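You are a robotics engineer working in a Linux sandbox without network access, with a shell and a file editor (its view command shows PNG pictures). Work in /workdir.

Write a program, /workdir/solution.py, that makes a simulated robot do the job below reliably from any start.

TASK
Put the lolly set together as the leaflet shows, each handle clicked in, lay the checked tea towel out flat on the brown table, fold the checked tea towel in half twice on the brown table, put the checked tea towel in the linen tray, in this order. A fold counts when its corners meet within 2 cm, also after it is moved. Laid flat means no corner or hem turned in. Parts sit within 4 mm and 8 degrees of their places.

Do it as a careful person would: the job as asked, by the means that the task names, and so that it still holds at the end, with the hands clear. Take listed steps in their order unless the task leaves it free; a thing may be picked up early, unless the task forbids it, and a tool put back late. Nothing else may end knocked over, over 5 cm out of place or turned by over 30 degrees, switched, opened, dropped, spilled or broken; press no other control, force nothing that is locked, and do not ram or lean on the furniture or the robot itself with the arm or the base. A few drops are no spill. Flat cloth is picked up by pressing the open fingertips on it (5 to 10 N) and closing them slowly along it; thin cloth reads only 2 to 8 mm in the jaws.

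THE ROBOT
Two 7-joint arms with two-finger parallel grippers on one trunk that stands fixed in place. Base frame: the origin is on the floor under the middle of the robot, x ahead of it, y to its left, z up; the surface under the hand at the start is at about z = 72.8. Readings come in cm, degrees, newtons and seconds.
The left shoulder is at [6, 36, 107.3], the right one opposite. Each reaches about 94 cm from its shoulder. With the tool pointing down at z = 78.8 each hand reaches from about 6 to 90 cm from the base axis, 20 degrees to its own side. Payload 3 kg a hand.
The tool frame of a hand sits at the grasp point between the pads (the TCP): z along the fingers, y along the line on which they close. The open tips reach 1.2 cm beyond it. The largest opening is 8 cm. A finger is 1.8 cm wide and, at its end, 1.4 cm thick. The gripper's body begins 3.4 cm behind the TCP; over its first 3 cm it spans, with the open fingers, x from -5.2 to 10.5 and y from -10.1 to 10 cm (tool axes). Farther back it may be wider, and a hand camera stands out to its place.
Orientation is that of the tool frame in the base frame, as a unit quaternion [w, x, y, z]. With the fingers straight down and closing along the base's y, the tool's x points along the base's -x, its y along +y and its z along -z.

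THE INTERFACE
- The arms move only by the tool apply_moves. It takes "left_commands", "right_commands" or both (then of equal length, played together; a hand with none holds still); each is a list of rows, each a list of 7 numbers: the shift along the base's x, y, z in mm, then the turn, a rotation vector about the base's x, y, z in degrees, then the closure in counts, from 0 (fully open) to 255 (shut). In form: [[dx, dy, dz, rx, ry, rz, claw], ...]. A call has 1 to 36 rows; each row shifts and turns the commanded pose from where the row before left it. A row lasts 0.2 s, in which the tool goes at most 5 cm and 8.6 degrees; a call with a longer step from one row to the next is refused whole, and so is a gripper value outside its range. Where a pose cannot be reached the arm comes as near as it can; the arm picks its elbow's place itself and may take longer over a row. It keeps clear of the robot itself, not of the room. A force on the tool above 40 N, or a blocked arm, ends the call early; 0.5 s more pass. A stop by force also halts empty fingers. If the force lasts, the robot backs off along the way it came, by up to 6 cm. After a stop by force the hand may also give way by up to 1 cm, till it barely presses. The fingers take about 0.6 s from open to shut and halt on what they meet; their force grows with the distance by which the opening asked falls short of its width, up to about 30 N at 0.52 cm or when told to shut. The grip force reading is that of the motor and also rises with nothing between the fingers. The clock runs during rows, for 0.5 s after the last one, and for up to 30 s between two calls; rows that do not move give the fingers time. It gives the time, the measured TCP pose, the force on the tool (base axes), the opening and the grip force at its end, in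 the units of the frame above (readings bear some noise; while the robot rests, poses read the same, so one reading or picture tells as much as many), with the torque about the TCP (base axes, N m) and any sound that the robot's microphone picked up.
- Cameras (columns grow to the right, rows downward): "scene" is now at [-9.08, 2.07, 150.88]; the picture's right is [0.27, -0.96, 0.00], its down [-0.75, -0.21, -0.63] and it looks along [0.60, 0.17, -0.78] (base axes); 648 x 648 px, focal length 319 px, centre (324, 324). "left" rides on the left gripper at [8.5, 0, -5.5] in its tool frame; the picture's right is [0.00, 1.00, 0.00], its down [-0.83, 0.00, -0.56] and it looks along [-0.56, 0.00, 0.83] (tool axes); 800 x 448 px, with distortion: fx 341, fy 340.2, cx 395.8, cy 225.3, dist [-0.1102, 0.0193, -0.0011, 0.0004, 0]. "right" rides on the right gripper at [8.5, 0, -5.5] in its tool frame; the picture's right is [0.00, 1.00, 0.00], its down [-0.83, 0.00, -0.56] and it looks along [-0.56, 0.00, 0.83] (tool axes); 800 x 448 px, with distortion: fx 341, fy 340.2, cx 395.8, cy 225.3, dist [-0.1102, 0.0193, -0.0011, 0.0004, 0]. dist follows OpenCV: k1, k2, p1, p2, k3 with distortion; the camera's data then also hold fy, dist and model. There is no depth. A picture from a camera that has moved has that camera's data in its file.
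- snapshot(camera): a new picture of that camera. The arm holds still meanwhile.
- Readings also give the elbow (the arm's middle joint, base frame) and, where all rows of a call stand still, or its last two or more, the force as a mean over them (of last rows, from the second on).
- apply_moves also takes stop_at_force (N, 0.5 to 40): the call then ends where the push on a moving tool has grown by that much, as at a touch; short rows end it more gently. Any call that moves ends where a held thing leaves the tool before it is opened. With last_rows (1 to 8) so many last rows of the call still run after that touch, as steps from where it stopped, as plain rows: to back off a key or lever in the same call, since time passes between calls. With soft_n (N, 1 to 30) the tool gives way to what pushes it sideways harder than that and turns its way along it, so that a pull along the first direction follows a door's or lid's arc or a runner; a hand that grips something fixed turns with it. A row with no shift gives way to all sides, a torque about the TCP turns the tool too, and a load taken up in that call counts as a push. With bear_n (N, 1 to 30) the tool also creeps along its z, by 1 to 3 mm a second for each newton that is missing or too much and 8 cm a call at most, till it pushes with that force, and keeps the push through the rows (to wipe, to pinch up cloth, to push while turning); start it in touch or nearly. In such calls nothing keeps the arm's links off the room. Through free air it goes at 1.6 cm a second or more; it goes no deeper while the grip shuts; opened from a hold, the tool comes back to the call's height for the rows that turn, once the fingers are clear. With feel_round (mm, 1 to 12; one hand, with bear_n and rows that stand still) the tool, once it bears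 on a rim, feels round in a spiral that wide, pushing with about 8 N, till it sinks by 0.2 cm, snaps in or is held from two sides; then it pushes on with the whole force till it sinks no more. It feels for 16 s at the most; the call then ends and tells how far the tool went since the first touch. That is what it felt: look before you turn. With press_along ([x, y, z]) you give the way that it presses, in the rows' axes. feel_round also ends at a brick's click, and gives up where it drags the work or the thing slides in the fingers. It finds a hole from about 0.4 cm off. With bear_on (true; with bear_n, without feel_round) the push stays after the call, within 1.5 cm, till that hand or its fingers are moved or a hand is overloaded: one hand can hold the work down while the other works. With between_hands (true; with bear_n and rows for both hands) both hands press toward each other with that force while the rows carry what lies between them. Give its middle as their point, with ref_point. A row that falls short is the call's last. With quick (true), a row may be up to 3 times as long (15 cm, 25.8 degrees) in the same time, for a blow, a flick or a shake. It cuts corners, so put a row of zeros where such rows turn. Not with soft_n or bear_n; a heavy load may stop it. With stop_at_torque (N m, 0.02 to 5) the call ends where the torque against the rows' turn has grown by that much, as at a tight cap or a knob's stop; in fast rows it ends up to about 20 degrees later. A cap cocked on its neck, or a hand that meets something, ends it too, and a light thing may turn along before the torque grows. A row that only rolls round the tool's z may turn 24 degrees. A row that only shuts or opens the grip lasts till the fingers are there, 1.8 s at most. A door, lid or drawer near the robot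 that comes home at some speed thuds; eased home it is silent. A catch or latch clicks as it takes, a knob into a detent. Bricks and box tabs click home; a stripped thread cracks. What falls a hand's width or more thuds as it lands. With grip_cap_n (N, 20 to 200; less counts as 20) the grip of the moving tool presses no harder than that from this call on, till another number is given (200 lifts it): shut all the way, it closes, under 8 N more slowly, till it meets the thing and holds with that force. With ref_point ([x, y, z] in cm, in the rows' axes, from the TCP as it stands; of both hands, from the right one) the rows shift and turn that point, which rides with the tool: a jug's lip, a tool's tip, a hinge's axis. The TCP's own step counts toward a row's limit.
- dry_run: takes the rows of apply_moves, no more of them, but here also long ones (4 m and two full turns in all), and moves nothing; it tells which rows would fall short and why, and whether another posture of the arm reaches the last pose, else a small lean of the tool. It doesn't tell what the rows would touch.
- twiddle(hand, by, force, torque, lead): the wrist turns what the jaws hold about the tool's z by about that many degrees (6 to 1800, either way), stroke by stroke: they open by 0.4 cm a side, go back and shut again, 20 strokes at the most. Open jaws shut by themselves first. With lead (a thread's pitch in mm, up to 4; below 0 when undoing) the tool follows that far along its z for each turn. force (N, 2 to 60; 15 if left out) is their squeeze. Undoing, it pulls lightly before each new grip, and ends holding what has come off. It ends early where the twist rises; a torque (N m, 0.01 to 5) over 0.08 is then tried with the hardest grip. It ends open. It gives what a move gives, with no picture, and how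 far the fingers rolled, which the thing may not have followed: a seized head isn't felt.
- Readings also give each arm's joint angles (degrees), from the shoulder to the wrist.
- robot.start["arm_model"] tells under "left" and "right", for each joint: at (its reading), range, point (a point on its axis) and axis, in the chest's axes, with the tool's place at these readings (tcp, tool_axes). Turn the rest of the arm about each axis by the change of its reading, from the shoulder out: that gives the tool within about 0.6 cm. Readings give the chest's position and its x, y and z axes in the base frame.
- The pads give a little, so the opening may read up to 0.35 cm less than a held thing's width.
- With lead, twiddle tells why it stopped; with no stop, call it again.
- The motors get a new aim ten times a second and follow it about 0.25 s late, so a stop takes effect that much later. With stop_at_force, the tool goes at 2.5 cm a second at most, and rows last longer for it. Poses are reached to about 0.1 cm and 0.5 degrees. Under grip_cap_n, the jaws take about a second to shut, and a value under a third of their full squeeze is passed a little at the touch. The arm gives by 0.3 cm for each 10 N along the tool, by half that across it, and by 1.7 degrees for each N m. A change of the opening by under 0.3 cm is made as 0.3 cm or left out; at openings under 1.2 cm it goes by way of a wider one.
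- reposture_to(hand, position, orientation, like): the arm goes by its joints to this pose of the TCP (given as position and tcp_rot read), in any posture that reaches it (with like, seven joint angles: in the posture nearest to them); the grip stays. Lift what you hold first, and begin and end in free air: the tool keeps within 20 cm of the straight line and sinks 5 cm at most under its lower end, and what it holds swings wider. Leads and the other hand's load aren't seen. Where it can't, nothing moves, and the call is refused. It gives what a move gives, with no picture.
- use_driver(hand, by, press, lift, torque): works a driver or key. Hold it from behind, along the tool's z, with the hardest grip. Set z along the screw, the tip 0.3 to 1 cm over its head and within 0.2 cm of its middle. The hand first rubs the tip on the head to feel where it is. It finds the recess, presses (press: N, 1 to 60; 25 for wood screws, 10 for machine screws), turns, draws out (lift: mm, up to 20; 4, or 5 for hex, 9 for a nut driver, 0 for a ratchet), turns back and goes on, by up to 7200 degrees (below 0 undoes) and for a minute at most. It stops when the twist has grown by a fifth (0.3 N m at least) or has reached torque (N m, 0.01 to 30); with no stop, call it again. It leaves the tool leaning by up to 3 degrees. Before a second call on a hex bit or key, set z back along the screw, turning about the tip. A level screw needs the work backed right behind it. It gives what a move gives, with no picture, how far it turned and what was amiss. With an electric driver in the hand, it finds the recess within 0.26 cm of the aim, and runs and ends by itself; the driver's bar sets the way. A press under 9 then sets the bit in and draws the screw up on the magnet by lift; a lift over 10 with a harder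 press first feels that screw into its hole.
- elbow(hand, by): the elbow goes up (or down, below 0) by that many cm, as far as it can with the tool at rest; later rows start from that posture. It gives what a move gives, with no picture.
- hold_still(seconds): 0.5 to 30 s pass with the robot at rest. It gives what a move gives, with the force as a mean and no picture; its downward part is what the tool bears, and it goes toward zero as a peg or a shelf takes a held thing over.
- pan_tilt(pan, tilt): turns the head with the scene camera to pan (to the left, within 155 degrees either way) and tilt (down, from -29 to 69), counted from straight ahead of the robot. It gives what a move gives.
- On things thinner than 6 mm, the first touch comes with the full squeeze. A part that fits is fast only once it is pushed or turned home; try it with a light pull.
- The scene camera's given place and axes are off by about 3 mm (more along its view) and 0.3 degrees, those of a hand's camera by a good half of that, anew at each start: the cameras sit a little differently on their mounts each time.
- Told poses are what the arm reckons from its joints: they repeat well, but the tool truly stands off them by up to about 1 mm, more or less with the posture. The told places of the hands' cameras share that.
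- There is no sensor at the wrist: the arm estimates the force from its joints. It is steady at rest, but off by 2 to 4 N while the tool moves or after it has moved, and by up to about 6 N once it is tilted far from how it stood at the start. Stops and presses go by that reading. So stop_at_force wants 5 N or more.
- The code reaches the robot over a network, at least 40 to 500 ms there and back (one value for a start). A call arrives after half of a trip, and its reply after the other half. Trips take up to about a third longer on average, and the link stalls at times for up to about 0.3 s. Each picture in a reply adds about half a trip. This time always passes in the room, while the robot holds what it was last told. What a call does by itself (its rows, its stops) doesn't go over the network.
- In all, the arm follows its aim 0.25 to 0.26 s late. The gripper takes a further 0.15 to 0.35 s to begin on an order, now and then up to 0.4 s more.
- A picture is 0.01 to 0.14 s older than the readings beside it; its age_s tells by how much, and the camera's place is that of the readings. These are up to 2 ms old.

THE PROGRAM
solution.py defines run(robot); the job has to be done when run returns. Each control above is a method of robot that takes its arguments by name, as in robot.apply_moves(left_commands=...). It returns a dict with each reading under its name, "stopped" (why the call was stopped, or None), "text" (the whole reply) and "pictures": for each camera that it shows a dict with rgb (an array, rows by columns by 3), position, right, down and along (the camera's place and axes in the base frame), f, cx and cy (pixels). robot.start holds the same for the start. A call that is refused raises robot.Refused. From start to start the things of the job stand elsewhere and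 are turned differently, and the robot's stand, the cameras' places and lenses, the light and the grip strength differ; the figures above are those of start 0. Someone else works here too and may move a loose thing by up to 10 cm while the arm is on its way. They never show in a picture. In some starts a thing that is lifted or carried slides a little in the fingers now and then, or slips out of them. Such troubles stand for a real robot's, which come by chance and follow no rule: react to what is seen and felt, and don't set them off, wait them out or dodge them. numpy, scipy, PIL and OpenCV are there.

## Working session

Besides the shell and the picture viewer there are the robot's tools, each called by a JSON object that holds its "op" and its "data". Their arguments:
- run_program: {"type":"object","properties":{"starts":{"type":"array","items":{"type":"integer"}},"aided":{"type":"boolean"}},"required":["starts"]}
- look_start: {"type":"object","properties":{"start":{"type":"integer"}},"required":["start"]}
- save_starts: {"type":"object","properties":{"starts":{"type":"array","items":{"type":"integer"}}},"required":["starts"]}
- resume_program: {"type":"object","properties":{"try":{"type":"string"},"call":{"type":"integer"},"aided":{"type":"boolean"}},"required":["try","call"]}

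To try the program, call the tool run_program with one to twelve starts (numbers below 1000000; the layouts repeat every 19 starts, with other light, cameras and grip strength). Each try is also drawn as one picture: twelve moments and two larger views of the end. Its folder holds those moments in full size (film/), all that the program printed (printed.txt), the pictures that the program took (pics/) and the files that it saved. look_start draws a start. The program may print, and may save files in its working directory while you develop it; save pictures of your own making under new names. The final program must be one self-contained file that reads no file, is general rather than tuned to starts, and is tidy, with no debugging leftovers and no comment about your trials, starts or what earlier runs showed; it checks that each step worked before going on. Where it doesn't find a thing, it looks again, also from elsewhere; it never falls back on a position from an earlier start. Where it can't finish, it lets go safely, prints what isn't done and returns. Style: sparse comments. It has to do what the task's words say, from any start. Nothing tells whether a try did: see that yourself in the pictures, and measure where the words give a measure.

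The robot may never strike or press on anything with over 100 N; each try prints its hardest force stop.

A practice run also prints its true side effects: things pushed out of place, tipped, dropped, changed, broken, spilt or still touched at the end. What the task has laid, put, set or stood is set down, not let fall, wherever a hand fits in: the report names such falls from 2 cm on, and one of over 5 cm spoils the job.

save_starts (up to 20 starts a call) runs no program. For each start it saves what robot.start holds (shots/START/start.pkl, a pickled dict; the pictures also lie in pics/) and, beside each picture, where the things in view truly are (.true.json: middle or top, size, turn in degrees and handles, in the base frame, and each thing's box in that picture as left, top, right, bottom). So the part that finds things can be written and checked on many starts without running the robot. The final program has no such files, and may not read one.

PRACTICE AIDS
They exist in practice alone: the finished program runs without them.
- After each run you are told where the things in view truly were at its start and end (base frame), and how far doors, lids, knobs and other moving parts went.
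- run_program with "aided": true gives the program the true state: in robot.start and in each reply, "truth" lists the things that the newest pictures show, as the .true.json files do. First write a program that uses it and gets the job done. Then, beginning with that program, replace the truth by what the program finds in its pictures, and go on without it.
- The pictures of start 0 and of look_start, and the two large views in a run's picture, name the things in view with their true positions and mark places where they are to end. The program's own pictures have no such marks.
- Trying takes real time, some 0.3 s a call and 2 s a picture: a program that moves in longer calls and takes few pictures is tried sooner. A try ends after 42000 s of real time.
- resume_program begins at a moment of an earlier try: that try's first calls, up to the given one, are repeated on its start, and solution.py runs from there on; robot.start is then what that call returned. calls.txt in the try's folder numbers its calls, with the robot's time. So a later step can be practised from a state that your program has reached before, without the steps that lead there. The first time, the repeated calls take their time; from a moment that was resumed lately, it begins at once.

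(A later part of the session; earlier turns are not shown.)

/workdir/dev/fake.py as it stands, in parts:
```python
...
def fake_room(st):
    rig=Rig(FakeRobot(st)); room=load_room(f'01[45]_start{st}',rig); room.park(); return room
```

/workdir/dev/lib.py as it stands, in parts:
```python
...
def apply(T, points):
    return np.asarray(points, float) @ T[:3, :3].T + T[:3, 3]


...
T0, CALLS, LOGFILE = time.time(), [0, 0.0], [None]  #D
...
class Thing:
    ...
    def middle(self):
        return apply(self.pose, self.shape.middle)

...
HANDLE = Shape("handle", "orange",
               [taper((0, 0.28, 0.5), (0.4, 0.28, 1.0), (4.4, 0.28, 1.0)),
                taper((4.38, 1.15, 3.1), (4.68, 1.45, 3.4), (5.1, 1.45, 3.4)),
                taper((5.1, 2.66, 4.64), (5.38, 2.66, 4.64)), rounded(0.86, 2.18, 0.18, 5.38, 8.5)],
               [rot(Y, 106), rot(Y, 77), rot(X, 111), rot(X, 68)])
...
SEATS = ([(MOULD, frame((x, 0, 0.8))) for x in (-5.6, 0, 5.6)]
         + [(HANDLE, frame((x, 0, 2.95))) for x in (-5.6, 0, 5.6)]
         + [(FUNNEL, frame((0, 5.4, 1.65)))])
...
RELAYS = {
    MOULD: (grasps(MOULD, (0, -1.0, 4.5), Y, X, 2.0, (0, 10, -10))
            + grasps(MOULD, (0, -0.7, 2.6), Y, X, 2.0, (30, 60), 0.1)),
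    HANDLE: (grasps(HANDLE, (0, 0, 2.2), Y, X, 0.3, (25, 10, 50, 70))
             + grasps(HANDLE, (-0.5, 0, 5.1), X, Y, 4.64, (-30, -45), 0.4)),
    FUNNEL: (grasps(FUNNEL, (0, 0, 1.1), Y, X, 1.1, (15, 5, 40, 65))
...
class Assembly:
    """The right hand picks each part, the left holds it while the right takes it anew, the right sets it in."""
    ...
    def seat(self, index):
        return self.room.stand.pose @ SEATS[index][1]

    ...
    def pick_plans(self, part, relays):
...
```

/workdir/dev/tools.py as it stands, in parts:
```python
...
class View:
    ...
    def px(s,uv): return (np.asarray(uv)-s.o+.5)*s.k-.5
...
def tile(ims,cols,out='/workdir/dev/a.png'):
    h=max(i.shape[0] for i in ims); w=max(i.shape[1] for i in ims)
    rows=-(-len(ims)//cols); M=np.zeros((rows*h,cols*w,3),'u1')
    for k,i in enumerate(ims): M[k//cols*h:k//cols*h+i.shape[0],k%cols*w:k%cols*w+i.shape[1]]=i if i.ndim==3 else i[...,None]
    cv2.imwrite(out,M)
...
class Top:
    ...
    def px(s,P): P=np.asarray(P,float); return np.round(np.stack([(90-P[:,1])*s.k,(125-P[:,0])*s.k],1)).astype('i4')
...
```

```bash
cd /workdir; cat src/20_grasps.py src/22_lolly.py
```

```text
# ---------------------------------------------------------------- ways to hold the parts

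class Grasp:
    """The tool's pose in a part's frame, the width between the jaws, and how much it is disliked."""

    def __init__(self, pose, width, cost):
        self.pose, self.width, self.cost = pose, width, cost


def grasps(shape, spot, approach, closing, width, tilts=(0,), cost=0.0):
    """All grasps that put the middle of the pads on `spot`, with the camera on either side."""
    found = []
    for tilt, side, turn in itertools.product(tilts, (1, -1), symmetries(shape)):
        along = rot(closing, tilt) @ approach
        pose = turn @ backed(aim(spot, along, side * np.cross(closing, along)), 0.3)
        found.append(Grasp(pose, width, cost + abs(abs(tilt) - abs(tilts[0])) / 100))
    return found


def symmetries(shape):
    return [frame(R=rot(Z, turn)) for turn in range(0, 360, 20 if shape is FUNNEL else 180)]


FAN = (0, 15, -15, 30, -30)
PICKS = {
    MOULD: (grasps(MOULD, (0, 0, 2.0), Z, X, 2.0, (0, 15, 30, 45))
            + grasps(MOULD, (0, 0, 2.0), Z, Y, 4.0, (0, 15, 30, 45), 0.1)
            + grasps(MOULD, (0, 0, 2.2), X, Y, 4.0, FAN, 0.2)
            + grasps(MOULD, (0, 0, 6.8), X, Y, 4.7, FAN, 0.3)
            + grasps(MOULD, (0, -1.2, 2.6), Y, X, 2.0, FAN, 0.2)
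            + grasps(MOULD, (0, 0, 6.9), -Z, X, 2.7, (0, 15, 30))
            + grasps(MOULD, (0, 0, 6.9), -Z, Y, 4.7, (0, 15, 30), 0.1)),
    HANDLE: (grasps(HANDLE, (-0.3, 0, 7.1), X, Y, 2.2, FAN + (45, 58))
             + grasps(HANDLE, (-0.3, 0, 5.25), X, Y, 4.64, FAN + (45, 58), 0.15)
             + grasps(HANDLE, (0, 0, 2.2), X, Y, 1.0, FAN + (40,), 0.5)
             + grasps(HANDLE, (0, -0.3, 7.1), Y, X, 0.9, FAN)),
    FUNNEL: (grasps(FUNNEL, (0, 0, 4.1), Z, X, 4.25, (40, 46))
             + grasps(FUNNEL, (0, 0, 1.0), Z, X, 1.1, (45, 25), 0.4)
             + grasps(FUNNEL, (0, 0, 4.9), Y, X, 4.25, (0, 20, -20, -40), 0.1)),
}
RELAYS = {
    MOULD: (grasps(MOULD, (0, -1.0, 4.5), Y, X, 2.0, (0, 10, -10))
            + grasps(MOULD, (0, -0.7, 2.6), Y, X, 2.0, (30, 60), 0.1)),
    HANDLE: (grasps(HANDLE, (0, 0, 2.2), Y, X, 0.3, (25, 10, 50, 70))
             + grasps(HANDLE, (-0.5, 0, 5.1), X, Y, 4.64, (-30, -45), 0.4)),
    FUNNEL: (grasps(FUNNEL, (0, 0, 1.1), Y, X, 1.1, (15, 5, 40, 65))
             + grasps(FUNNEL, (0, -0.2, 4.7), Y, X, 4.25, (45,), 0.4)),
}
SETTINGS = {
    MOULD: grasps(MOULD, (0, 0, 6.9), -Z, X, 2.7) + grasps(MOULD, (0, 0, 6.9), -Z, Y, 4.7, cost=0.4),
    HANDLE: grasps(HANDLE, (0, 0, 6.5), -Z, X, 0.9) + grasps(HANDLE, (0, 0, 6.5), -Z, Y, 2.2, cost=0.4),
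    FUNNEL: grasps(FUNNEL, (0, 0, 5.0), -Z, X, 4.25)[:18],
}


def hand_gap(first, first_width, second, second_width):
    """Least room between two hands on one part, each coming and going with its jaws a little open."""
    room = 2.0
    for still, held, moving, width in ((first, first_width, second, second_width),
                                       (second, second_width, first, first_width)):
        points = skin_of(hand_parts(moving, width + 2 * JAW_ROOM))
        room = clearance(hand_parts(still, held), np.vstack([points, points - 1.5 * moving[:3, 2]]), room)
    return room


# ---------------------------------------------------------------- the lolly set

class Assembly:
    """The right hand picks each part, the left holds it while the right takes it anew, the right sets it in."""

    def __init__(self, room):
        self.room, self.rig = room, room.rig

    def run(self):
        self.survey()
        for _ in range(12):
            try:
                for index in range(len(SEATS)):
                    if index not in self.room.seated:
                        self.fill(index)
            except Failure as trouble:
                print(f"Lolly set: {trouble}; looking again.")
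                self.recover()
            self.survey()
            if len(self.room.seated) == len(SEATS):
                return
        raise Failure("the lolly set is not complete")

    def seat(self, index):
        return self.room.stand.pose @ SEATS[index][1]

    def survey(self):
        room = self.room
        for across, distance, yaws in ((-31, 50, (45, 0, -45)), (-45, 42, (20, -25)), (-8, 46, (60, 15)), (-31, 40, (75, -70))):
            if distance == 50:
                pictures = []
            pictures += room.look_at("right", apply(room.table.pose, [24, across, 0]), distance, yaws)
            self.take_stock(pictures)
            log("stock", list(room.seated), " ".join(f"{t.shape.name[0]}{np.round(t.middle[:2], 1)}{angle_between(t.pose[:3, 2], Z):.0f}" for t in [room.stand, room.block] + room.loose if t), room.z)  #D
            dump(room, f"room{CALLS[0]}.pkl")  #D
            if room.stand and len(room.loose) + len(room.seated) == len(SEATS):
                return
        if room.stand is None:
            raise Failure("the lolly stand was not found")

    def take_stock(self, pictures):
        room = self.room
        first = room.stand is None
        room.stand, room.block, room.loose, room.seated = None, None, [], {}
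        room.stand = find(STAND, pictures, room.table, room.things())
        if room.stand is None:
            return
        if first:
            fit(room.stand, [(p, hiders(p)) for p in pictures], (1, 1, 1, 0, 0, 3), reaches=(4, 3))
            height = room.stand.pose[2, 3]
            room.set_height(height)
        room.stand.pose[2, 3] = room.z
        room.block = find(BLOCK, pictures, room.table, room.things())
        expected = [Thing(shape, self.seat(k)) for k, (shape, _) in enumerate(SEATS)]
        for index in reversed(range(len(SEATS))):
            if coverage(expected[index], pictures, room.things()) > 0.55:
                room.seated[index] = expected[index]
        for index in reversed(range(len(SEATS))):
            part = None if index in room.seated else find(SEATS[index][0], pictures, room.table, room.things())
            if part:
                room.loose.append(part)

    def fill(self, index):
        shape = SEATS[index][0]
        settings = [g for g in SETTINGS[shape] if self.setting_pose(index, g.pose, g.width)]
        if not settings:
            raise Failure(f"the place of a {shape.name} is out of reach")
        relays = [Grasp(r.pose, r.width, r.cost + self.next_grasp(r, settings)[0]) for r in RELAYS[shape]]
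        plans = [plan for part in self.room.loose if part.shape is shape for plan in self.pick_plans(part, relays)]
        if not plans:
            raise Failure(f"no {shape.name} can be picked up")
        _, part, pick, joints = min(plans, key=lambda plan: plan[0])
        log("fill", index, "cost", _, part.middle, pick.pose[:3, 3], pick.pose[:3, 2], pick.width)  #D
        self.pick(part, pick, joints)
        self.hand_over("right", relays)
        self.hand_over("left", settings)
        self.insert(index)

    @staticmethod
    def next_grasp(held, choices):
        """The best grasp for the second hand beside the first, with its cost."""
        best = (np.inf, None)
        for grasp in sorted(choices, key=lambda g: g.cost):
            if grasp.cost >= best[0]:
                break
            cost = grasp.cost + tightness(hand_gap(held.pose, held.width, grasp.pose, grasp.width), 1.0)
            if cost < best[0]:
                best = cost, grasp
        return best

    def pick_plans(self, part, relays):
        room = self.room
        picks = [g for g in PICKS[part.shape] if (part.pose @ g.pose)[2, 2] < -0.6]
        tools = [self.pick_pose(part, g) for g in picks]
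        if not picks:
            return []
        joints, slack = self.rig.arms["right"].solve(tools)
        slack = np.minimum(slack, self.rig.arms["right"].solve([backed(t, 10) for t in tools], joints)[1])
        points, plans = room.obstacles(part), []
        costs = [g.cost + max(20 - s, 0) / 30 for g, s in zip(picks, slack)]
        for k in np.argsort(costs):
            if slack[k] < 4 or any(plan[0] <= costs[k] for plan in plans):
                continue
            parts = [p for back in (0, 3, 6, 10) for p in hand_parts(backed(tools[k], back), picks[k].width + 2 * JAW_ROOM)]
            free = min(clearance(parts, points), parts[2].lowest - room.z, room.arm_room("right", joints[k], points))
            cost = costs[k] + tightness(free, 1.2) + 0.5 * (clearance(parts, room.heap) < 0)
            if np.isfinite(cost):
                cost += self.next_grasp(picks[k], relays)[0]
            if np.isfinite(cost):
                plans.append((cost, part, picks[k], joints[k]))
        return plans

    def pick_pose(self, part, grasp):
        tool = part.pose @ grasp.pose
        lowest = min(f.lowest for f in fingers(tool, grasp.width + 2 * JAW_ROOM))
        return shifted(tool, max(0.0, self.room.z + 0.15 - lowest) * Z)

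    def pick(self, part, grasp, joints):
        room, rig = self.room, self.rig
        rig.asked["right"] = grasp.width + 2 * JAW_ROOM
        room.travel({"right": backed(self.pick_pose(part, grasp), 10)}, {"right": joints})
        planned, views = part.pose, []
        for back in (3.0, 0.0):
            picture = rig.look("right")
            views.append((picture, hiders(picture, room.things())))
            share = fit(part, views[-1:], (0.6, 0.6, 0.05, 0, 0, 6), reaches=(14, 8, 4, 3))
            log("  pick look", round(share, 2), part.middle, gap(part.pose, planned))  #D
            if share < 0.45 or norm(apply(planned, part.shape.middle) - part.middle) > 0.9:
                raise Failure(f"a {part.shape.name} is not where it was")
            if back:
                room.go({"right": backed(self.pick_pose(part, grasp), back)}, speed=2.0)
        tool = self.pick_pose(part, grasp)
        rig.move("right", tool, speed=0.5, stop_at_force=8)
        if not rig.is_at("right", tool, 0.4):
            raise Failure(f"the fingers met something on the way to a {part.shape.name}")
        self.close_on("right", part, grasp)
        room.loose.remove(part)
        room.go({"right": shifted(backed(rig.pose("right"), 3), 7 * Z)}, speed=2.5)

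    def close_on(self, hand, part, grasp):
        width = self.rig.grip(hand, 0.0)
        log("  closed", hand, width, grasp.width, self.rig.force(hand))  #D
        if not max(grasp.width - 0.5, 0.05) < width < grasp.width + 0.4:
            self.rig.grip(hand, grasp.width + 2 * JAW_ROOM)
            raise Failure(f"the {hand} hand did not get hold of a {part.shape.name}")
        self.room.carried[hand] = part.shape, inverse(part.pose) @ self.rig.pose(hand)

    def watch(self, hand, pictures):
        """Finds how the part truly sits in the hand, where it may have slid or turned."""
        room, rig = self.room, self.rig
        shape, hold = room.carried[hand]
        tool = pictures[0].tool
        views = [(p, hiders(p, room.things()) + hand_parts(rig.pose(OTHER[p.camera]), rig.opening(OTHER[p.camera])))
                 for p in pictures]
        best, top = None, 0.0
        slides = [(0, 0, 0)] + list(itertools.product((0, 0.7, -0.7), (0, 0.7, -0.5), (0, 18, -18)))[1:]
        for x, z, turn in slides:
            part = Thing(shape, tool @ twist([x, 0, z, 0, turn, 0]) @ inverse(hold))
            share = fit(part, views, (0.3, 0.08, 0.3, 1.5, 8, 1.5), tool, (16, 9, 5, 3))
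            if share > top + 0.04:
                best, top = part, share
            if top > 0.65:
                break
        if top < 0.3:
            raise Failure(f"the {shape.name} is not to be seen in the {hand} hand")
        slip = inverse(tool) @ best.pose @ hold  #D
        log("  watch", hand, round(top, 2), slip[:3, 3], rotvec(slip[:3, :3]), (x, z, turn))  #D
        room.carried[hand] = shape, inverse(best.pose) @ tool
        return best

    def meeting(self, shape, holds):
        """A pose of the part, low over bare table, at which both hands reach their holds with ease."""
        room, rig = self.room, self.rig
        spots, rim, free = room.free_spots((48, 70), (-22, 18))
        spot = spots[np.argmax(np.minimum(free, 12) + 0.7 * np.minimum(rim, 22) - 0.1 * norm(spots[:, :2] - [56, -5]))]
        left, right = holds["left"][:3, 2], holds["right"][:3, 2]
        level = aim((0, 0, 0), -Z, Y)[:3, :3] @ aim((0, 0, 0), right + left + 1e-3, right - left)[:3, :3].T
        body = skin_of(hand_parts(holds["left"], OPEN) + hand_parts(holds["right"], OPEN)) - shape.middle
        poses, costs = [], []
        for yaw, pitch, roll in itertools.product((0, 20, -20, 40, -40), (10, 30, -10, 50, -30), (0, 18, -18)):
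            R = rot(Z, yaw) @ rot(Y, -pitch) @ rot(X, roll) @ level
            poses.append(frame(spot + max(17, 13.5 - (body @ R[2]).min()) * Z - R @ shape.middle, R))
            costs.append(0.15 * (abs(yaw) + abs(pitch) + abs(roll)) + poses[-1][2, 3])
        costs, joints = np.array(costs), {}
        for hand in HANDS:
            tools = [pose @ holds[hand] for pose in poses]
            joints[hand], slack = rig.arms[hand].solve(tools)
            slack = np.minimum(slack, rig.arms[hand].solve([backed(t, 12) for t in tools], joints[hand])[1])
            costs += np.where(slack < 4, np.inf, 1.5 * np.maximum(25 - slack, 0))
            costs += 0.04 * np.abs(joints[hand] - rig.joints(hand)).max(1)
        points = room.obstacles()
        for k in np.argsort(costs)[:np.isfinite(costs).sum()]:
            chosen = {h: joints[h][k] for h in HANDS}
            parts = [p for h in HANDS for back in (0, 12) for p in hand_parts(backed(poses[k] @ holds[h], back), OPEN)]
            if min(room.room_between(chosen), room.hand_room(parts, points),
                   *(room.arm_room(h, chosen[h], points) for h in HANDS)) > 2:
                return poses[k], chosen
        raise Failure("the hands find no place to meet")

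    def hand_over(self, giver, choices):
        room, rig, taker = self.room, self.rig, OTHER[giver]
        shape, hold = room.carried[giver]
        _, grasp = self.next_grasp(Grasp(hold, rig.opening(giver), 0), choices)
        if grasp is None:
            raise Failure(f"the {shape.name} leaves no room for the {taker} hand")
        pose, joints = self.meeting(shape, {giver: hold, taker: grasp.pose})
        log("  meet", giver, round(_, 2), pose[:3, 3], grasp.pose[:3, 3], grasp.pose[:3, 2], joints)  #D
        rig.asked[taker] = grasp.width + 2 * JAW_ROOM
        room.travel({giver: backed(pose @ hold, 5), taker: backed(pose @ grasp.pose, 10)}, joints)
        room.go({giver: pose @ hold, taker: backed(pose @ grasp.pose, 6)})
        part = self.watch(giver, [rig.look(giver), rig.look(taker)])
        tool = part.pose @ grasp.pose
        if hand_gap(rig.pose(giver), rig.opening(giver), tool, grasp.width) < 0.05:
            raise Failure(f"the {shape.name} has slid too far in the {giver} hand")
        room.go({taker: backed(tool, 2)}, speed=2.0, settle=0)
        room.go({taker: tool}, speed=0.5, stop_at_force=9)
        self.close_on(taker, part, grasp)
        rig.grip(giver, rig.opening(giver) + 2 * JAW_ROOM)
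        del room.carried[giver]
        room.go({giver: backed(rig.pose(giver), 4)}, speed=2.0, settle=0)
        room.go({giver: backed(rig.pose(giver), 7), taker: backed(rig.pose(taker), 4)})

    def setting_pose(self, index, hold, width):
        """The easiest tool pose, with its joints, that puts a part held in this way in its seat."""
        room, arm = self.room, self.rig.arms["right"]
        tools = [self.seat(index) @ turn @ hold for turn in symmetries(SEATS[index][0])]
        joints, slack = arm.solve(tools)
        slack = np.minimum(slack, arm.solve([shifted(t, 14 * Z) for t in tools], joints)[1])
        points, costs = room.obstacles(), []
        for tool, q, s in zip(tools, joints, slack):
            free = min(room.hand_room(hand_parts(tool, width + 1.0), points), room.arm_room("right", q, points))
            costs.append(np.inf if s < 3 else tightness(free, 0.8) + max(25 - s, 0) / 20
                         + np.abs(q - self.rig.joints("right")).max() / 600)
        k = int(np.argmin(costs))
        return (tools[k], joints[k]) if np.isfinite(costs[k]) else None

    def follow_stand(self, picture, others):
        room, before = self.room, self.room.stand.pose
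        views = [(picture, hiders(picture, room.things() + others))]
        share = fit(room.stand, views, (0.4, 0.4, 0, 0, 0, 2), reaches=(12, 6, 4, 3))
        log("  stand", round(share, 2), room.stand.pose[:3, 3] - before[:3, 3], gap(room.stand.pose, before)[1])  #D
        if share < 0.45:
            raise Failure("the stand is not where it was")
        for index, part in room.seated.items():
            part.pose = self.seat(index)

    def insert(self, index):
        room, rig = self.room, self.rig
        shape, hold = room.carried["right"]
        setting = self.setting_pose(index, hold, rig.opening("right"))
        if setting is None:
            raise Failure(f"the {shape.name} cannot be set in as it is held")
        turn = inverse(self.seat(index)) @ setting[0] @ inverse(hold)

        def goal(height):
            return shifted(self.seat(index) @ turn @ room.carried["right"][1], height * Z)

        room.travel({"right": goal(DEPTHS[shape] + 6)}, {"right": setting[1]})
        for height in (DEPTHS[shape] + 1.0, DEPTHS[shape] + 0.4):
            picture = rig.look("right")
            self.follow_stand(picture, [self.watch("right", [picture])])
            room.go({"right": goal(height)}, speed=2.0)
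        rig.move("right", goal(0.8), speed=0.5, settle=0, stop_at_force=8)
        log("  in", rig.place("right") - goal(0)[:3, 3], rig.force("right"), rig.state["stopped"])  #D
        rig.move("right", goal(-1.2), speed=0.12, stop_at_force=33 if shape is HANDLE else 7)
        log("  home", rig.place("right") - goal(0)[:3, 3], rig.force("right"), extra(rig))  #D
        rig.grip("right", rig.opening("right") + 1.0)
        del room.carried["right"]
        room.seated[index] = Thing(shape, self.seat(index))
        room.go({"right": shifted(rig.pose("right"), 9 * Z)}, speed=2.5)
        picture = rig.look("right")  #D
        part = Thing(shape, self.seat(index))  #D
        log("  after", fit(part, [(picture, hiders(picture, room.things(room.seated[index])))], (0.1, 0.1, 0.5, 2, 2, 2)), part.pose[:3, 3] - self.seat(index)[:3, 3])  #D

    def recover(self):
        raise Failure("no recovery yet")


def tightness(room, enough):
    return np.inf if room < 0.12 else 2 * max(1 - room / enough, 0) ** 2
```

```bash
cd /workdir; cat src/30_cloth.py src/32_towel.py src/90_run.py; cat dev/build.sh dev/fake.py dev/m9.py dev/m10.py
```

```text
# ---------------------------------------------------------------- seeing the towel

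LONG, SHORT = 50.0, 35.0
DIAGONAL = float(np.hypot(LONG, SHORT))


class Corner:
    def __init__(self, tip, inward, angle):
        self.tip, self.inward, self.angle = tip, inward, angle


class Outline:
    """The towel's rim as a picture shows it on the table, anticlockwise in even steps."""

    STEP = 0.25

    def __init__(self, room, picture, height=0.2):
        self.plan = plan = Plan(room.table.pose, (-1, 66), (-62, 62), 0.2)
        points = plan.points + height * Z
        pixels = picture.project(points)
        seen = picture.inside(pixels, 2) & (picture.depth(points) > 0)
        seen &= sample(room.hidden(picture).astype(np.uint8), pixels, cv2.INTER_NEAREST) == 0
        stripes = sample(colour_map(picture, "check"), pixels)
        cloth = morph(seen & (np.maximum(sample(colour_map(picture, "cloth"), pixels), stripes) > 0.5), cv2.MORPH_OPEN, 1)
        self.mask = ndimage.binary_fill_holes(largest(cloth, stripes + 0.01))
        self.area = float(self.mask.sum() * plan.cell ** 2)
        if self.area < 15 or stripes[self.mask].mean() < 0.02:
            raise Failure("the towel is not to be seen")
        self.middle = plan.points[self.mask].mean(0)
        rim = cv2.findContours(self.mask.astype(np.uint8), cv2.RETR_EXTERNAL, cv2.CHAIN_APPROX_NONE)[0][0][::-1, 0]
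        rim = ndimage.gaussian_filter1d(rim.astype(float), 1.0, axis=0, mode="wrap")
        way = np.concatenate([[0], np.cumsum(norm(np.diff(rim, axis=0)))]) * plan.cell
        rim = np.column_stack([np.interp(np.arange(0, way[-1], self.STEP), way, c) for c in rim.T])
        self.points = plan.place(rim)
        self.sure = sample(ndimage.binary_erosion(seen, iterations=3).astype(np.uint8), rim, cv2.INTER_NEAREST) > 0

    def covers(self, points):
        return sample(self.mask.astype(np.uint8), self.plan.cells(points), cv2.INTER_NEAREST) > 0

    def corners(self, blunt=130):
        """The tips of the rim, with the way into the cloth and the angle between the edges."""
        reach = int(5 / self.STEP)
        ahead, behind = (unit(sum(np.roll(self.points, -side * k, 0) - self.points for k in range(2, reach, 2)))
                         for side in (1, -1))
        angles = np.degrees(np.arctan2(np.cross(ahead, behind)[:, 2], (ahead * behind).sum(1))) % 360
        tips = (angles == ndimage.minimum_filter1d(angles, reach, mode="wrap")) & (angles < blunt)
        tips &= ndimage.minimum_filter1d(self.sure, reach + 1, mode="wrap")
        return [Corner(self.points[k], rot(Z, angles[k] / 2) @ ahead[k], angles[k]) for k in np.flatnonzero(tips)]

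    def corner_like(self, tip, inward, within):
        """The corner that best matches the expected one."""
        near = [c for c in self.corners(150) if norm(c.tip - tip) < within and angle_between(c.inward, inward) < 75]
        if not near:
            raise Failure("a corner of the towel is not where it should be")
        return min(near, key=lambda c: (c.tip - tip) @ inward + 0.5 * norm(c.tip - tip) + max(c.angle - 95, 0) / 15)

    def span(self, corner, depth):
        """Middle and width of the cloth across a corner, as far in as fingers at that depth reach."""
        across, steps = np.cross(Z, corner.inward), np.arange(-4, 4.01, 0.2)
        lines = corner.tip + np.linspace(0, depth + 0.9, 8)[:, None, None] * corner.inward + steps[:, None] * across
        covered = np.append(steps[self.covers(lines).any(0)], 0.0)
        return corner.tip + depth * corner.inward + across * (covered.min() + covered.max()) / 2, np.ptp(covered)


# ---------------------------------------------------------------- handling the towel

class Towel:
    """Moves of the hands on the towel, about a clear site on the table."""

    def __init__(self, room):
        self.room, self.rig = room, room.rig
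        self.site = room.towel_site()[0]
        self.held = {}

    def at(self, ahead, left, height=0.0):
        return apply(self.site, [ahead, left, height])

    def way(self, ahead, left):
        return self.site[:3, :3] @ unit([ahead, left, 0])

    def overview(self):
        self.room.park()
        self.rig.turn_head(bearing(self.at(9, 0)), 50)
        return Outline(self.room, self.rig.look("scene"))

    def close_view(self, hand, target, yaw, distance=24):
        pictures = self.room.look_at(hand, target, distance, [yaw], lean=-22)
        if not pictures:
            raise Failure(f"the {hand} camera cannot be brought over the towel")
        return Outline(self.room, pictures[0])

    def pinch_plan(self, hand, spot, ridge, width):
        """Cost, pose and joints for fingers that stand on the table on both sides of a spot."""
        room, rig, options = self.room, self.rig, []
        for turn, lean in itertools.product((0, 180), (0, 12, -12, 24, -24, 35, -35)):
            tool = backed(down(spot, bearing(ridge) + turn, lean), TIP)
            options.append((abs(lean) / 40, shifted(tool, (room.z - fingers(tool, width)[0].lowest) * Z)))
        joints, slack = rig.arms[hand].solve([tool for _, tool in options])
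        slack = np.minimum(slack, rig.arms[hand].solve([shifted(tool, 6 * Z) for _, tool in options], joints)[1])
        points, best = room.obstacles(), (np.inf, None, None)
        for (cost, tool), q, spare in zip(options, joints, slack):
            cost += max(20 - spare, 0) / 20 + max(70 - rig.arms[hand].roll_room(q), 0) / 50 if spare > 4 else np.inf
            if cost < best[0]:
                free = min(clearance(hand_parts(tool, width), points), room.arm_room(hand, q, points),
                           room.room_between({hand: q, OTHER[hand]: rig.joints(OTHER[hand])}) - 1)
                best = min(best, (cost + tightness(free, 1.5), tool, q), key=lambda plan: plan[0])
        return best

    def pinch(self, hand, spot, ridge, width):
        room, rig = self.room, self.rig
        _, tool, joints = self.pinch_plan(hand, spot, ridge, width)
        if tool is None:
            raise Failure(f"the {hand} hand cannot get at the towel")
        rig.asked[hand] = width
        room.travel({hand: shifted(tool, 5 * Z)}, {hand: joints})
        if not rig.move(hand, shifted(tool, 1.0 * Z), speed=0.5, settle=0, stop_at_force=7):
            rig.move(hand, shifted(tool, -0.6 * Z), speed=0.16, stop_at_force=6)
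        touched = rig.place(hand)[2] - tool[2, 3]  #D
        rows = [rig.row(hand)] * 2
        for rig.asked[hand] in np.linspace(width, 0, int(width / 0.5) + 2):
            rows.append(rig.row(hand))
        if rig.send({hand: rows + rows[-1:] * 2}, bear_n=5, press_along=[0, 0, -1]):
            log("   SPIKE", rig.state["stopped"][:80], len(rows))  #D
            rig.grip(hand, 0.0)
        rig.move(hand, shifted(rig.pose(hand), 0.8 * Z))
        log("pinch", hand, spot, round(width, 1), "touch", round(touched, 2), "lean", round(angle_between(tool[:3, 2], -Z)), rig.opening(hand))  #D
        self.held[hand] = 180.0 * (tool[:3, 0] @ ridge > 0)
        self.check_holds()

    def take_corner(self, hand, tip, inward, within=5.0):
        for depth in (1.6, 2.0, 2.6):
            _, tool, _ = self.pinch_plan(hand, tip + depth * inward, inward, 6.0)
            yaw = bearing(inward if tool is None else -tool[:3, 0])
            outline = self.close_view(hand, tip, yaw, 18 + within)
            corner = outline.corner_like(tip, inward, within)
            tell(self.rig, f"corner {corner.tip} {bearing(corner.inward):.0f} angle {corner.angle:.0f} expected {tip}")  #D
            spot, width = outline.span(corner, depth)
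            try:
                return self.pinch(hand, spot, corner.inward, min(width + 1.2, OPEN))
            except Failure:
                tip, inward = corner.tip, corner.inward
                self.room.go({hand: self.room.raised(self.rig.pose(hand), 7)})
        raise Failure(f"the {hand} hand gets no hold of the towel")

    def check_holds(self):
        lost = [hand for hand in self.held if self.rig.opening(hand) < 0.06]
        for hand in lost:
            del self.held[hand]
        if lost:
            raise Failure(f"the towel is not in the {lost[0]} hand")

    def carry(self, ways, speed=3.0, **options):
        """Takes the fingertips through their points, each given with the way that the pinched ridge is to point."""
        goals = {}
        for hand, way in ways.items():
            joints, goals[hand] = self.rig.joints(hand), []
            for point, ridge in way:
                pose, joints = self.room.ease(hand, down(point, bearing(ridge) + self.held[hand]), joints)
                goals[hand].append(pose)
        stopped = self.rig.move_both(goals, speed=speed, **options)
        self.check_holds()
        self.room.check(stopped, {hand: poses[-1] for hand, poses in goals.items()})

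    def release(self, hands, width=6.0):
        self.rig.grip(hands, width, wait=3)
        for hand in list(hands):
            self.held.pop(hand, None)
        self.room.go({hand: backed(self.rig.pose(hand), 5) for hand in hands}, speed=1.5)


class Spreading(Towel):
    """Lets gravity find the corners, then lays the towel down by one long edge."""

    def unfold(self, outline):
        hand = self.take_any(outline)
        hand = self.take_lowest(hand)
        for _ in range(3):
            hand = self.take_lowest(hand)
            try:
                corner = self.show_neighbour(hand)
            except Failure as trouble:
                log("no neighbour", trouble)  #D
                if hand not in self.held:
                    raise trouble
                continue
            self.release([OTHER[hand]])
            self.take_corner(OTHER[hand], corner.tip, corner.inward)
            return self.lay_down(-1)
        raise Failure("the towel does not come open")

    def take_any(self, outline):
        plans = [(self.pinch_plan(hand, c.tip + 2 * c.inward, c.inward, OPEN)[0] + c.angle / 60, hand, c)
                 for c in outline.corners(150) for hand in HANDS]
        _, hand, corner = min(plans, key=lambda plan: plan[0])
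        self.take_corner(hand, corner.tip, corner.inward, 7.0)
        return hand

    def take_lowest(self, hand):
        """Hangs the towel from one hand, trails its lowest corner on the table and takes that with the other."""
        other, side = OTHER[hand], SIDE[hand]
        inward = self.way(0, -side)
        if other in self.held:
            self.carry({h: [(self.at(-3, 16 * SIDE[h], 30), self.way(0, -SIDE[h]))] for h in HANDS})
            self.release([other])
        self.room.park([other])
        here = self.rig.place(hand)
        self.carry({hand: [(at_height(here, self.room.z + 34), inward), (self.at(-3, -10 * side, DIAGONAL + 3), inward)]})
        self.rig.rest(1.5)
        length = self.hanging_length(hand)
        tell(self.rig, f"hang {length:.1f} {self.rig.place(hand)}")  #D
        self.carry({hand: [(self.at(-3, side * left, length - drop), inward) for left, drop in ((-10, -3), (-1, 5), (18, 21))]},
                   speed=2.0)
        self.take_corner(other, self.at(-3, -8 * side), -inward, 14.0)
        return other

    def hanging_length(self, hand):
        picture, top = self.rig.look("scene"), self.rig.place(hand)
        try:
            rim = Outline(self.room, picture).points
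        except Failure:
            return DIAGONAL / 2
        heights = picture.on_plane(picture.project(rim), top, unit(at_height(top - picture.eye, 0)))[:, 2]
        return float(np.clip(top[2] - TIP - heights.min(), DIAGONAL / 2, DIAGONAL - 1))

    def show_neighbour(self, hand):
        """Trails the two free corners on the table and returns the one a long edge away from this hand's."""
        def both(*stops):
            return {h: [(self.at(ahead, SIDE[h] * half, height), self.way(0, -SIDE[h])) for ahead, half, height in stops]
                    for h in HANDS}

        self.carry(both((-6, 16, 22), (-15, 20, 37)))
        self.carry(both((-15, 26.5, 36)), stop_at_force=9)
        self.rig.rest(1.0)
        self.carry(both((-9, 26.5, 30), (13, 26.5, 9), (13, 23, 6)), speed=2.0)
        outline = Outline(self.room, self.rig.look("scene"))
        tell(self.rig, "flaps " + " ".join(f"{apply(inverse(self.site), c.tip)[:2]}{c.angle:.0f}" for c in outline.corners()))  #D
        corner = outline.corner_like(self.at(-13, -10 * SIDE[hand]), self.way(1, 0), 9.0)
        if abs(corner.angle - 90) > 25:
            raise Failure("the towel shows no clean corner")
        return corner

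    def lay_down(self, toward):
        """Lays the towel, held by a long edge, down toward the far (1) or the near (-1) side of the site."""
        def both(*stops):
            return {h: [(self.at(toward * ahead, SIDE[h] * half, height), self.way(-toward, -SIDE[h]))
                        for ahead, half, height in stops] for h in HANDS}

        half = LONG / 2 - 1.8
        self.carry(both((0, half - 3, 24), (-20, half - 2, SHORT + 4)))
        self.carry(both((-21, half, SHORT + 2)), stop_at_force=9)
        self.rig.rest(1.5)
        tell(self.rig, f"sheet {self.rig.force('left')} {self.rig.force('right')}", "scene")  #D
        self.carry(both((-15, half, SHORT - 3), (12, half, 5), (SHORT / 2 - 1.2, half, 0.6)), speed=1.6)
        self.release(HANDS)


def run(robot):
    robot = Spy(robot)  #D
    room = Room(Rig(robot))
    room.go({h: shifted(room.rig.pose(h), [-4, 0, 10]) for h in HANDS})
    room.park()
    room.calibrate_cameras()
    room.find_furniture()
    Assembly(room).run()
#!/bin/bash
# usage: build.sh [extra dev files]
cd /workdir && cat src/*.py "$@" > solution.py && python3 -c "import ast;ast.parse(open('solution.py').read())" && cat src/*.py > dev/lib.py && wc -l solution.py
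from tools import *
import lib
class FakeRobot:
    class Refused(Exception): pass
    def __init__(s,st):
        s.start=pickle.load(open(f'/workdir/shots/{st}/start.pkl','rb')); s.arms={h:Arm(s.start,h) for h in HANDS}
        s.q={h:np.array(s.start[h+'_joint angles']) for h in HANDS}; s.T={h:read_pose(s.start,h) for h in HANDS}; s.w={h:8 for h in HANDS}; s.t=0; s.floor={h:0 for h in HANDS}; s.rep=0
    def snapshot(s,camera): return s.start
    def reply(s):
        r=dict(stopped=None,text='',clock=s.t); lib.CALLS[1]=s.t
        for h in HANDS:
            x,y,z,w=Rotation.from_matrix(s.T[h][:3,:3]).as_quat()
            r.update({h+'_position':s.T[h][:3,3],h+'_tcp_rot':[w,x,y,z],h+'_gripper_width':max(s.w[h],s.floor[h]),h+'_wrist_force':[0,0,0],h+'_joint angles':s.q[h]})
        return r
    def apply_moves(s,**k):
        for h in HANDS:
            for r in k.get(h+'_commands',[]):
                n=len(k[h+'_commands'])
                s.T[h]=frame(s.T[h][:3,3]+np.array(r[:3])/10,cv2.Rodrigues(np.radians(r[3:6]))[0]@s.T[h][:3,:3]); s.w[h]=8*(1-r[6]/255)
                q,sl=s.arms[h].solve(s.T[h],s.q[h],rounds=4); s.q[h]=q[0]
        s.t+=.2*n+.8; return s.reply()
    def reposture_to(s,hand,position,orientation,like):
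        s.q[hand]=np.array(like); s.t+=3; s.rep+=1; return s.reply()
    def hold_still(s,seconds): return s.reply()
def fake_room(st):
    rig=Rig(FakeRobot(st)); room=load_room(f'01[45]_start{st}',rig); room.park(); return room
from fake import *
from multiprocessing import Pool
lib.fit=lambda *a,**k:1.0
oc=Assembly.close_on
def co(self,hand,part,grasp): self.rig.robot.floor[hand]=grasp.width; oc(self,hand,part,grasp)
Assembly.close_on=co
Assembly.watch=lambda self,hand,p:Thing(self.room.carried[hand][0],self.rig.pose(hand)@inverse(self.room.carried[hand][1]))
def one(st):
    lib.LOGFILE[0]=open(f'/tmp/f{st}.txt','w')
    room=fake_room(st); A=Assembly(room); t0=time.time()
    try:
        for i in range(7): A.fill(i)
    except Failure as e: return f'{st} FAIL at {i}: {e}'
    L=open(f'/tmp/f{st}.txt').read().split('\n')
    return f'{st} ok {room.rig.robot.t:.0f}s rep {room.rig.robot.rep} cpu {time.time()-t0:.0f} costs '+' '.join(l.split('cost')[1].split()[0] for l in L if 'cost' in l)
with Pool(2) as P:
    for r in P.imap(one,[int(a) for a in sys.argv[1:]] or range(19)): print(r,flush=True)
from fake import *
from multiprocessing import Pool
def one(st):
    lib.LOGFILE[0]=open('/dev/null','w')
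    room=fake_room(st); A=Assembly(room); parts=[t for t in room.loose if t.shape is not MOULD]; out=[]; T=Top(room,4,True); bad=False
    for part in parts:
        r=[]
        for n in (0,3,6):
            room.loose=[part]; room.seated={k:Thing(SEATS[k][0],A.seat(k)) for k in range(n)}
            pl=A.pick_plans(part,RELAYS[part.shape]); r.append(min([p[0] for p in pl]+[9]))
        if max(r)>0.9:
            out.append(f'{part.shape.name} {part.middle[:2]} {np.array(r)}'); bad=True
            for h in part.shape.hulls: cv2.fillConvexPoly(T.im,cv2.convexHull(T.px(apply(part.pose,h.corners))),(0,0,0))
    im=T.im[100:400,300:680].copy(); cv2.putText(im,str(st),(3,15),0,.5,(0,0,0))
    return f'{st} '+' | '.join(out), im if bad else None
with Pool(2) as P: R=P.map(one,range(19))
print('\n'.join(r for r,i in R if i is not None)); tile([i for r,i in R if i is not None],4)
```

View /workdir/start0/pics/000_scene.png

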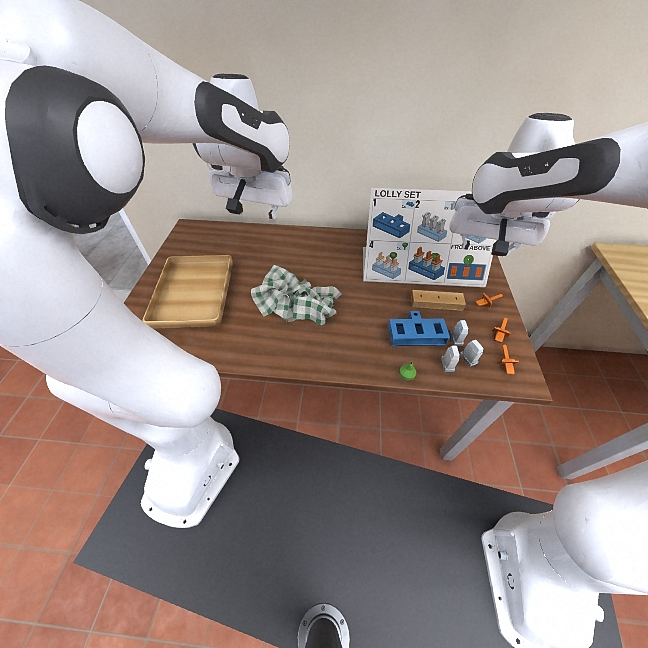

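```bash
cd /workdir; cat dev/tools.py dev/xt.py dev/ctx.py dev/x5.py dev/hm.py; ls runs | tr '\n' ' '; ls runs/024_start2
```

```text
from lib import *
import json,glob,pickle,time,sys,os
np.set_printoptions(precision=2,suppress=True,linewidth=220)
def load(f):
    d=json.load(open(f[:-4]+'.json')); d['rgb']=cv2.imread(f)[...,::-1]
    cam=os.path.basename(f)[:-4].split('_')[1]
    p=Picture(d,cam)
    if cam!='scene':
        p.tool=p.told@inverse(aim([8.53,0,-5.56],[-.561,0,.828],[0,1,0]))
    return p
class View:
    def __init__(s,pic,box=None,k=1):
        s.pic=pic; s.k=k; x,y,w,h=box or (0,0,pic.width,pic.height); s.o=np.array([x,y])
        M=np.array([[k,0,(-x+.5)*k-.5],[0,k,(-y+.5)*k-.5]],float)
        s.im=cv2.warpAffine(pic.rgb[...,::-1].copy(),M,(int(w*k),int(h*k)),flags=cv2.INTER_CUBIC)
    def px(s,uv): return (np.asarray(uv)-s.o+.5)*s.k-.5
    def line(s,a,b,c=(0,255,0)):
        P=np.linspace(a,b,8)
        if (s.pic.depth(P)<1).any(): return
        cv2.polylines(s.im,[(s.px(s.pic.project(P))*16).astype('i4')],False,c,1,cv2.LINE_AA,4)
    def dots(s,uv,c=(0,255,0),r=1):
        for p in s.px(np.reshape(uv,(-1,2))): cv2.circle(s.im,tuple(int(v) for v in np.round(p)),r,c,-1)
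    def box(s,T,lo,hi,c=(0,255,0)):
        C=np.array(list(itertools.product(*zip(lo,hi))),float)
        for i in range(8):
            for j in (1,2,4):
                if not i&j: s.line(apply(T,C[i]),apply(T,C[i|j]),c)
def around(pic,P,w,h,k):
    u,v=pic.project(P); return View(pic,(int(u-w/2),int(v-h/2),w,h),k)
def tile(ims,cols,out='/workdir/dev/a.png'):
    h=max(i.shape[0] for i in ims); w=max(i.shape[1] for i in ims)
    rows=-(-len(ims)//cols); M=np.zeros((rows*h,cols*w,3),'u1')
    for k,i in enumerate(ims): M[k//cols*h:k//cols*h+i.shape[0],k%cols*w:k%cols*w+i.shape[1]]=i if i.ndim==3 else i[...,None]
    cv2.imwrite(out,M)
def shot(s,cam):
    d=pickle.load(open(f'/workdir/shots/{s}/start.pkl','rb'))
    if cam=='scene': return Picture(d['pictures'][cam],cam)
    p=Picture(d['pictures'][cam],cam); p.tool=read_pose(d,cam); p.opening=d[cam+'_gripper_width']; return p
def show_fit(v,thing,others=(),reach=3):
    p=v.pic
    l,px,n,c=match_outline(thing,p,reach,others)
    v.dots(px,(0,0,255)); v.dots(p.project(apply(thing.pose,thing.outline(p,2)[0])),(0,255,0),0)
    return v
def pic(d):
    p=Picture.__new__(Picture); p.__dict__.update(d); return p
def survey(run):
    d=pickle.load(open(f'/workdir/runs/{run}/survey.pkl','rb'))
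    d['scene']=pic(d['scene']); d['views']=[pic(x) for x in d['views']]; d['cal']={h:[pic(x) for x in v] for h,v in d['cal'].items()}; return d
def outl(v,things,c=(0,255,0)):
    for t in things:
        if t is not None: v.dots(v.pic.project(apply(t.pose,t.outline(v.pic,1.5)[0])),c,0)
    return v
SH={s.name:s for s in (MOULD,HANDLE,FUNNEL,STAND,BLOCK,TRAY,LEAFLET,TABLE)}
def rundir(r): return sorted(glob.glob(f'/workdir/runs/{r}'))[-1]
def load_room(r,rig=None,which=-1):
    f=sorted(glob.glob(rundir(r)+'/room*.pkl'),key=lambda f:int(f.split('room')[-1][:-4]))[which]
    d=pickle.load(open(f,'rb')); room=Room(rig); t=lambda x:None if x is None else Thing(SH[x[0]],x[1])
    for k in ("table","tray","leaflet","stand","block"): setattr(room,k,t(d[k]))
    room.loose=[t(x) for x in d['loose']]; room.seated={k:t(x) for k,x in d['seated'].items()}; room.heap=d['heap']; room.d=d
    return room
def run_pic(r,f,room,opening=1.5):
    if isinstance(f,int): f=glob.glob(rundir(r)+f'/pics/{f:03d}_*.png')[0]
    p=load(f); p.file=os.path.basename(f)
    if p.camera!='scene':
        p.tool=p.told@inverse(room.d['mounts'][p.camera]); p.pose=p.told@room.d['errors'][p.camera]; p.opening=opening
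    return p
def survey_pics(r,room):
    fs=sorted(glob.glob(rundir(r)+'/pics/*.png')); k=max(i for i,f in enumerate(fs) if 'scene' in f)
    return run_pic(r,fs[k],room),[run_pic(r,f,room) for f in fs[k+1:]]
class Top:
    def __init__(s,room,k=2.0,loose=False):
        s.k=k; s.im=np.full((int(115*k),int(170*k),3),255,'u1')
        for t,c in [(room.table,(190,210,230)),(room.tray,(60,170,220)),(room.leaflet,(150,150,150)),(room.stand,(220,120,30)),(room.block,(40,110,170))]+[(t,(0,0,255)) for t in room.loose if loose]:
            if t: cv2.fillConvexPoly(s.im,cv2.convexHull(s.px(apply(t.pose,t.shape.corners))),c)
        for y in (36,-36): cv2.circle(s.im,tuple(map(int,s.px([[6,y]])[0])),int(80*k),(0,160,0),1)
    def px(s,P): P=np.asarray(P,float); return np.round(np.stack([(90-P[:,1])*s.k,(125-P[:,0])*s.k],1)).astype('i4')
    def poly(s,P,c,closed=True): cv2.polylines(s.im,[s.px(P)],closed,c,1)
    def text(s,t): cv2.putText(s.im,str(t),(3,15),0,.5,(0,0,0)); return s.im

def towel(rig,cam='scene'):
    p=rig.look(cam); t=[t for t in rig.robot.truth if t['name']=='checked tea towel']
    if t:
        c=np.array(t[0]['own_corners']); log('   towel',cam,c.tolist(),t[0]['lies_open'],t[0]['top_z'],norm(c-np.roll(c,-1,0)),{k:v for k,v in t[0].items() if k not in('name','centre','corners','top_z','own_corners','lies_open','box')}); return c
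def note(rig,tag,hs=HANDS):
    for h in ([hs] if isinstance(hs,str) else hs): log(tag,h,rig.place(h),rig.force(h),rig.opening(h),rig.state[h+'_finger_force'])
    if extra(rig): log('     ',extra(rig))
def run(robot):
    import traceback
    room=restore(robot)
    try: experiment(room,room.rig)
    except Exception: log(traceback.format_exc()); print('EXC')
def touch(rig,h,p,yaw,lean=0):
    rig.move(h,down(p+2.4*Z,yaw,lean),speed=2)
    rig.move(h,down(p+0.7*Z,yaw,lean),speed=0.2,stop_at_force=6); note(rig,'touch',h)
def shut(rig,h,n=8,force=7):
    rows=[rig.row(h)]*3
    for ww in np.linspace(rig.asked[h],0,n):
        rig.asked[h]=ww; rows.append(rig.row(h))
    rig.send({h:rows+rows[-1:]*2},bear_n=force); note(rig,'shut',h)
def truth(rig,cam):
    p=rig.look(cam); t=[t for t in rig.robot.truth if t['name']=='checked tea towel']
    return (np.array(t[0]['own_corners']),t[0]['lies_open']) if t else (None,0)
def shut2(rig,hs,drift,n=8,force=7,w1=0):
    rows={h:[rig.row(h)]*3 for h in hs}
    for h in hs:
        w=rig.asked[h]
        for ww in np.linspace(w,w1,n+1)[1:]:
            rig.asked[h]=ww; rows[h].append(rig.row(h,drift*(w-w1)/2/n))
        rows[h]+=[rig.row(h)]*2
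    return rig.send(rows,bear_n=force,press_along=[0,0,-1])
def shut3(rig,hs,drift,n=8,w1=0,**kw):
    rows={h:[rig.row(h)]*3 for h in hs}
    for h in hs:
        w=rig.asked[h]
        for ww in np.linspace(w,w1,n+1)[1:]:
            rig.asked[h]=ww; rows[h].append(rig.row(h,drift*(w-w1)/2/n))
        rows[h]+=[rig.row(h)]*2
    return rig.send(rows,**kw)
# usage: ctx.py RUNGLOB START [which]  -> writes /tmp/ctx.py with restore(robot)
from tools import *
import base64
r,st=sys.argv[1],int(sys.argv[2]); which=int(sys.argv[3]) if len(sys.argv)>3 else -1
d=load_room(r,which=which).d
if 'start' not in d:
    s=pickle.load(open(f'/workdir/shots/{st}/start.pkl','rb')); d['start']={k:v for k,v in s.items() if k not in('pictures','text','truth')}
def plain(x):
    if isinstance(x,np.ndarray): return ('nd',x.shape,np.round(x,6).ravel().tolist())
    if isinstance(x,dict): return {k:plain(v) for k,v in x.items()}
    if isinstance(x,(list,tuple)): return type(x)(plain(v) for v in x)
    if isinstance(x,np.generic): return x.item()
    return x
open('/tmp/ctx.py','w').write(f'''
CTX={plain(d)!r}
def restore(robot):
    def un(x):
        if isinstance(x,tuple) and len(x)==3 and x[0]=='nd': return np.array(x[2]).reshape(x[1])
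        if isinstance(x,dict): return {{k:un(v) for k,v in x.items()}}
        if isinstance(x,(list,tuple)): return type(x)(un(v) for v in x)
        return x
    d=un(CTX); robot=Spy(robot)
    rig=Rig.__new__(Rig); rig.robot=robot; rig.arms={{h:Arm(d['start'],h) for h in HANDS}}
    rig.mounts,rig.mount_errors=d['mounts'],d['errors']; rig.rest()
    rig.asked={{h:0.0 if rig.state[h+'_finger_force']>10 else rig.opening(h) for h in HANDS}}
    SH={{s.name:s for s in (MOULD,HANDLE,FUNNEL,STAND,BLOCK,TRAY,LEAFLET,TABLE)}}
    room=Room(rig); t=lambda x:None if x is None else Thing(SH[x[0]],x[1])
    for k in ("table","tray","leaflet","stand","block"): setattr(room,k,t(d[k]))
    room.loose=[t(x) for x in d['loose']]; room.seated={{k:t(x) for k,x in d['seated'].items()}}; room.heap=d['heap']
    return room
''')
def run(robot):
    import traceback
    robot = Spy(robot)
    room = Room(Rig(robot)); rig=room.rig
    try:
        room.go({h: shifted(room.rig.pose(h), [-4, 0, 10]) for h in HANDS})
        room.park()
        room.calibrate_cameras()
        room.find_furniture()
        Assembly(room).survey()
        S=Spreading(room); log('site',S.site[:3,3],room.towel_site()[1])
        S.unfold(S.overview())
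        o=S.overview(); tell(rig,f'laid {o.area/1750:.2f} {rectangle(o.points)[2:]}')
    except Exception: log(traceback.format_exc()); print('EXC')
# hm.py cols run:first[:last] ...: montage of hand / scene pictures
from tools import *
ims=[]
for a in sys.argv[2:]:
    r,i,j=(a+':').split(':')[:3]
    for f in sorted(glob.glob(rundir(r)+'/pics/*.png'),key=lambda f:int(os.path.basename(f).split('_')[0]))[int(i):int(j) if j else None]:
        p=load(f); ims.append(cv2.resize(View(p,(100,0,600,448)).im,(300,224),interpolation=cv2.INTER_AREA) if p.camera!='scene' else around(p,[62,12,80],333,249,.9).im); cv2.putText(ims[-1],os.path.basename(f)[:-4],(4,14),0,.45,(0,255,255))
tile(ims,int(sys.argv[1]))
002_start1 003_start5 004_start5 005_start5 006_start3 007_start9 008_start5 009_start5 010_start5 011_start5 012_start0 012_start1 012_start2 012_start3 012_start4 012_start5 012_start6 012_start7 012_start8 012_start9 013_start1 013_start3 014_start0 014_start1 014_start10 014_start11 014_start16 014_start17 014_start2 014_start4 014_start6 014_start7 014_start8 014_start9 015_start12 015_start13 015_start14 015_start15 015_start18 015_start3 015_start5 016_start0 016_start1 016_start14 017_start5 018_start5 019_start5 020_start5 021_start5 022_start5 023_start5 024_start0 024_start10 024_start2 calls.txt
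film
film.png
log.txt
pics
printed.txt
room22.pkl
solution.py
```

```bash
cd /workdir && dev/build.sh && cat > dev/m10.py <<'E'
from fake import *
from multiprocessing import Pool
def one(st):
    lib.LOGFILE[0]=open('/dev/null','w'); t0=time.time()
    room=fake_room(st); A=Assembly(room); parts=[t for t in room.loose if t.shape is HANDLE]; out=[]; T=Top(room,4,True); bad=False
    for part in parts:
        r=[]
        for n in (0,3,5):
            room.loose=[part]; room.seated={k:Thing(SEATS[k][0],A.seat(k)) for k in range(n)}
            pl=A.pick_plans(part,RELAYS[part.shape]); r.append(min([p[0] for p in pl]+[9]))
        if max(r)>0.9:
            out.append(f'{part.shape.name} {part.middle[:2]} {np.array(r)}'); bad=True
            for h in part.shape.hulls: cv2.fillConvexPoly(T.im,cv2.convexHull(T.px(apply(part.pose,h.corners))),(0,0,0))
    im=T.im[100:400,300:680].copy(); cv2.putText(im,str(st),(3,15),0,.5,(0,0,0))
    print(f'{st} {time.time()-t0:.0f}s '+' | '.join(out),flush=True)
    return im if bad else None
with Pool(2) as P: R=P.map(one,[int(a) for a in sys.argv[1:]],1)
tile([i for i in R if i is not None],3)
E
cd dev && OMP_NUM_THREADS=1 timeout 300 python3 m10.py 7 10 16 18
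```

```text
1780 solution.py
10 0s handle [81.93  4.71] [9 9 9]
16 1s handle [ 70.43 -42.28] [9 9 9]
7 1s handle [ 39.99 -60.44] [1.14 9.   9.  ]
18 3s handle [ 50.26 -41.8 ] [1.05 9.   9.  ] | handle [ 70.58 -49.45] [1.14 1.14 1.14]
```

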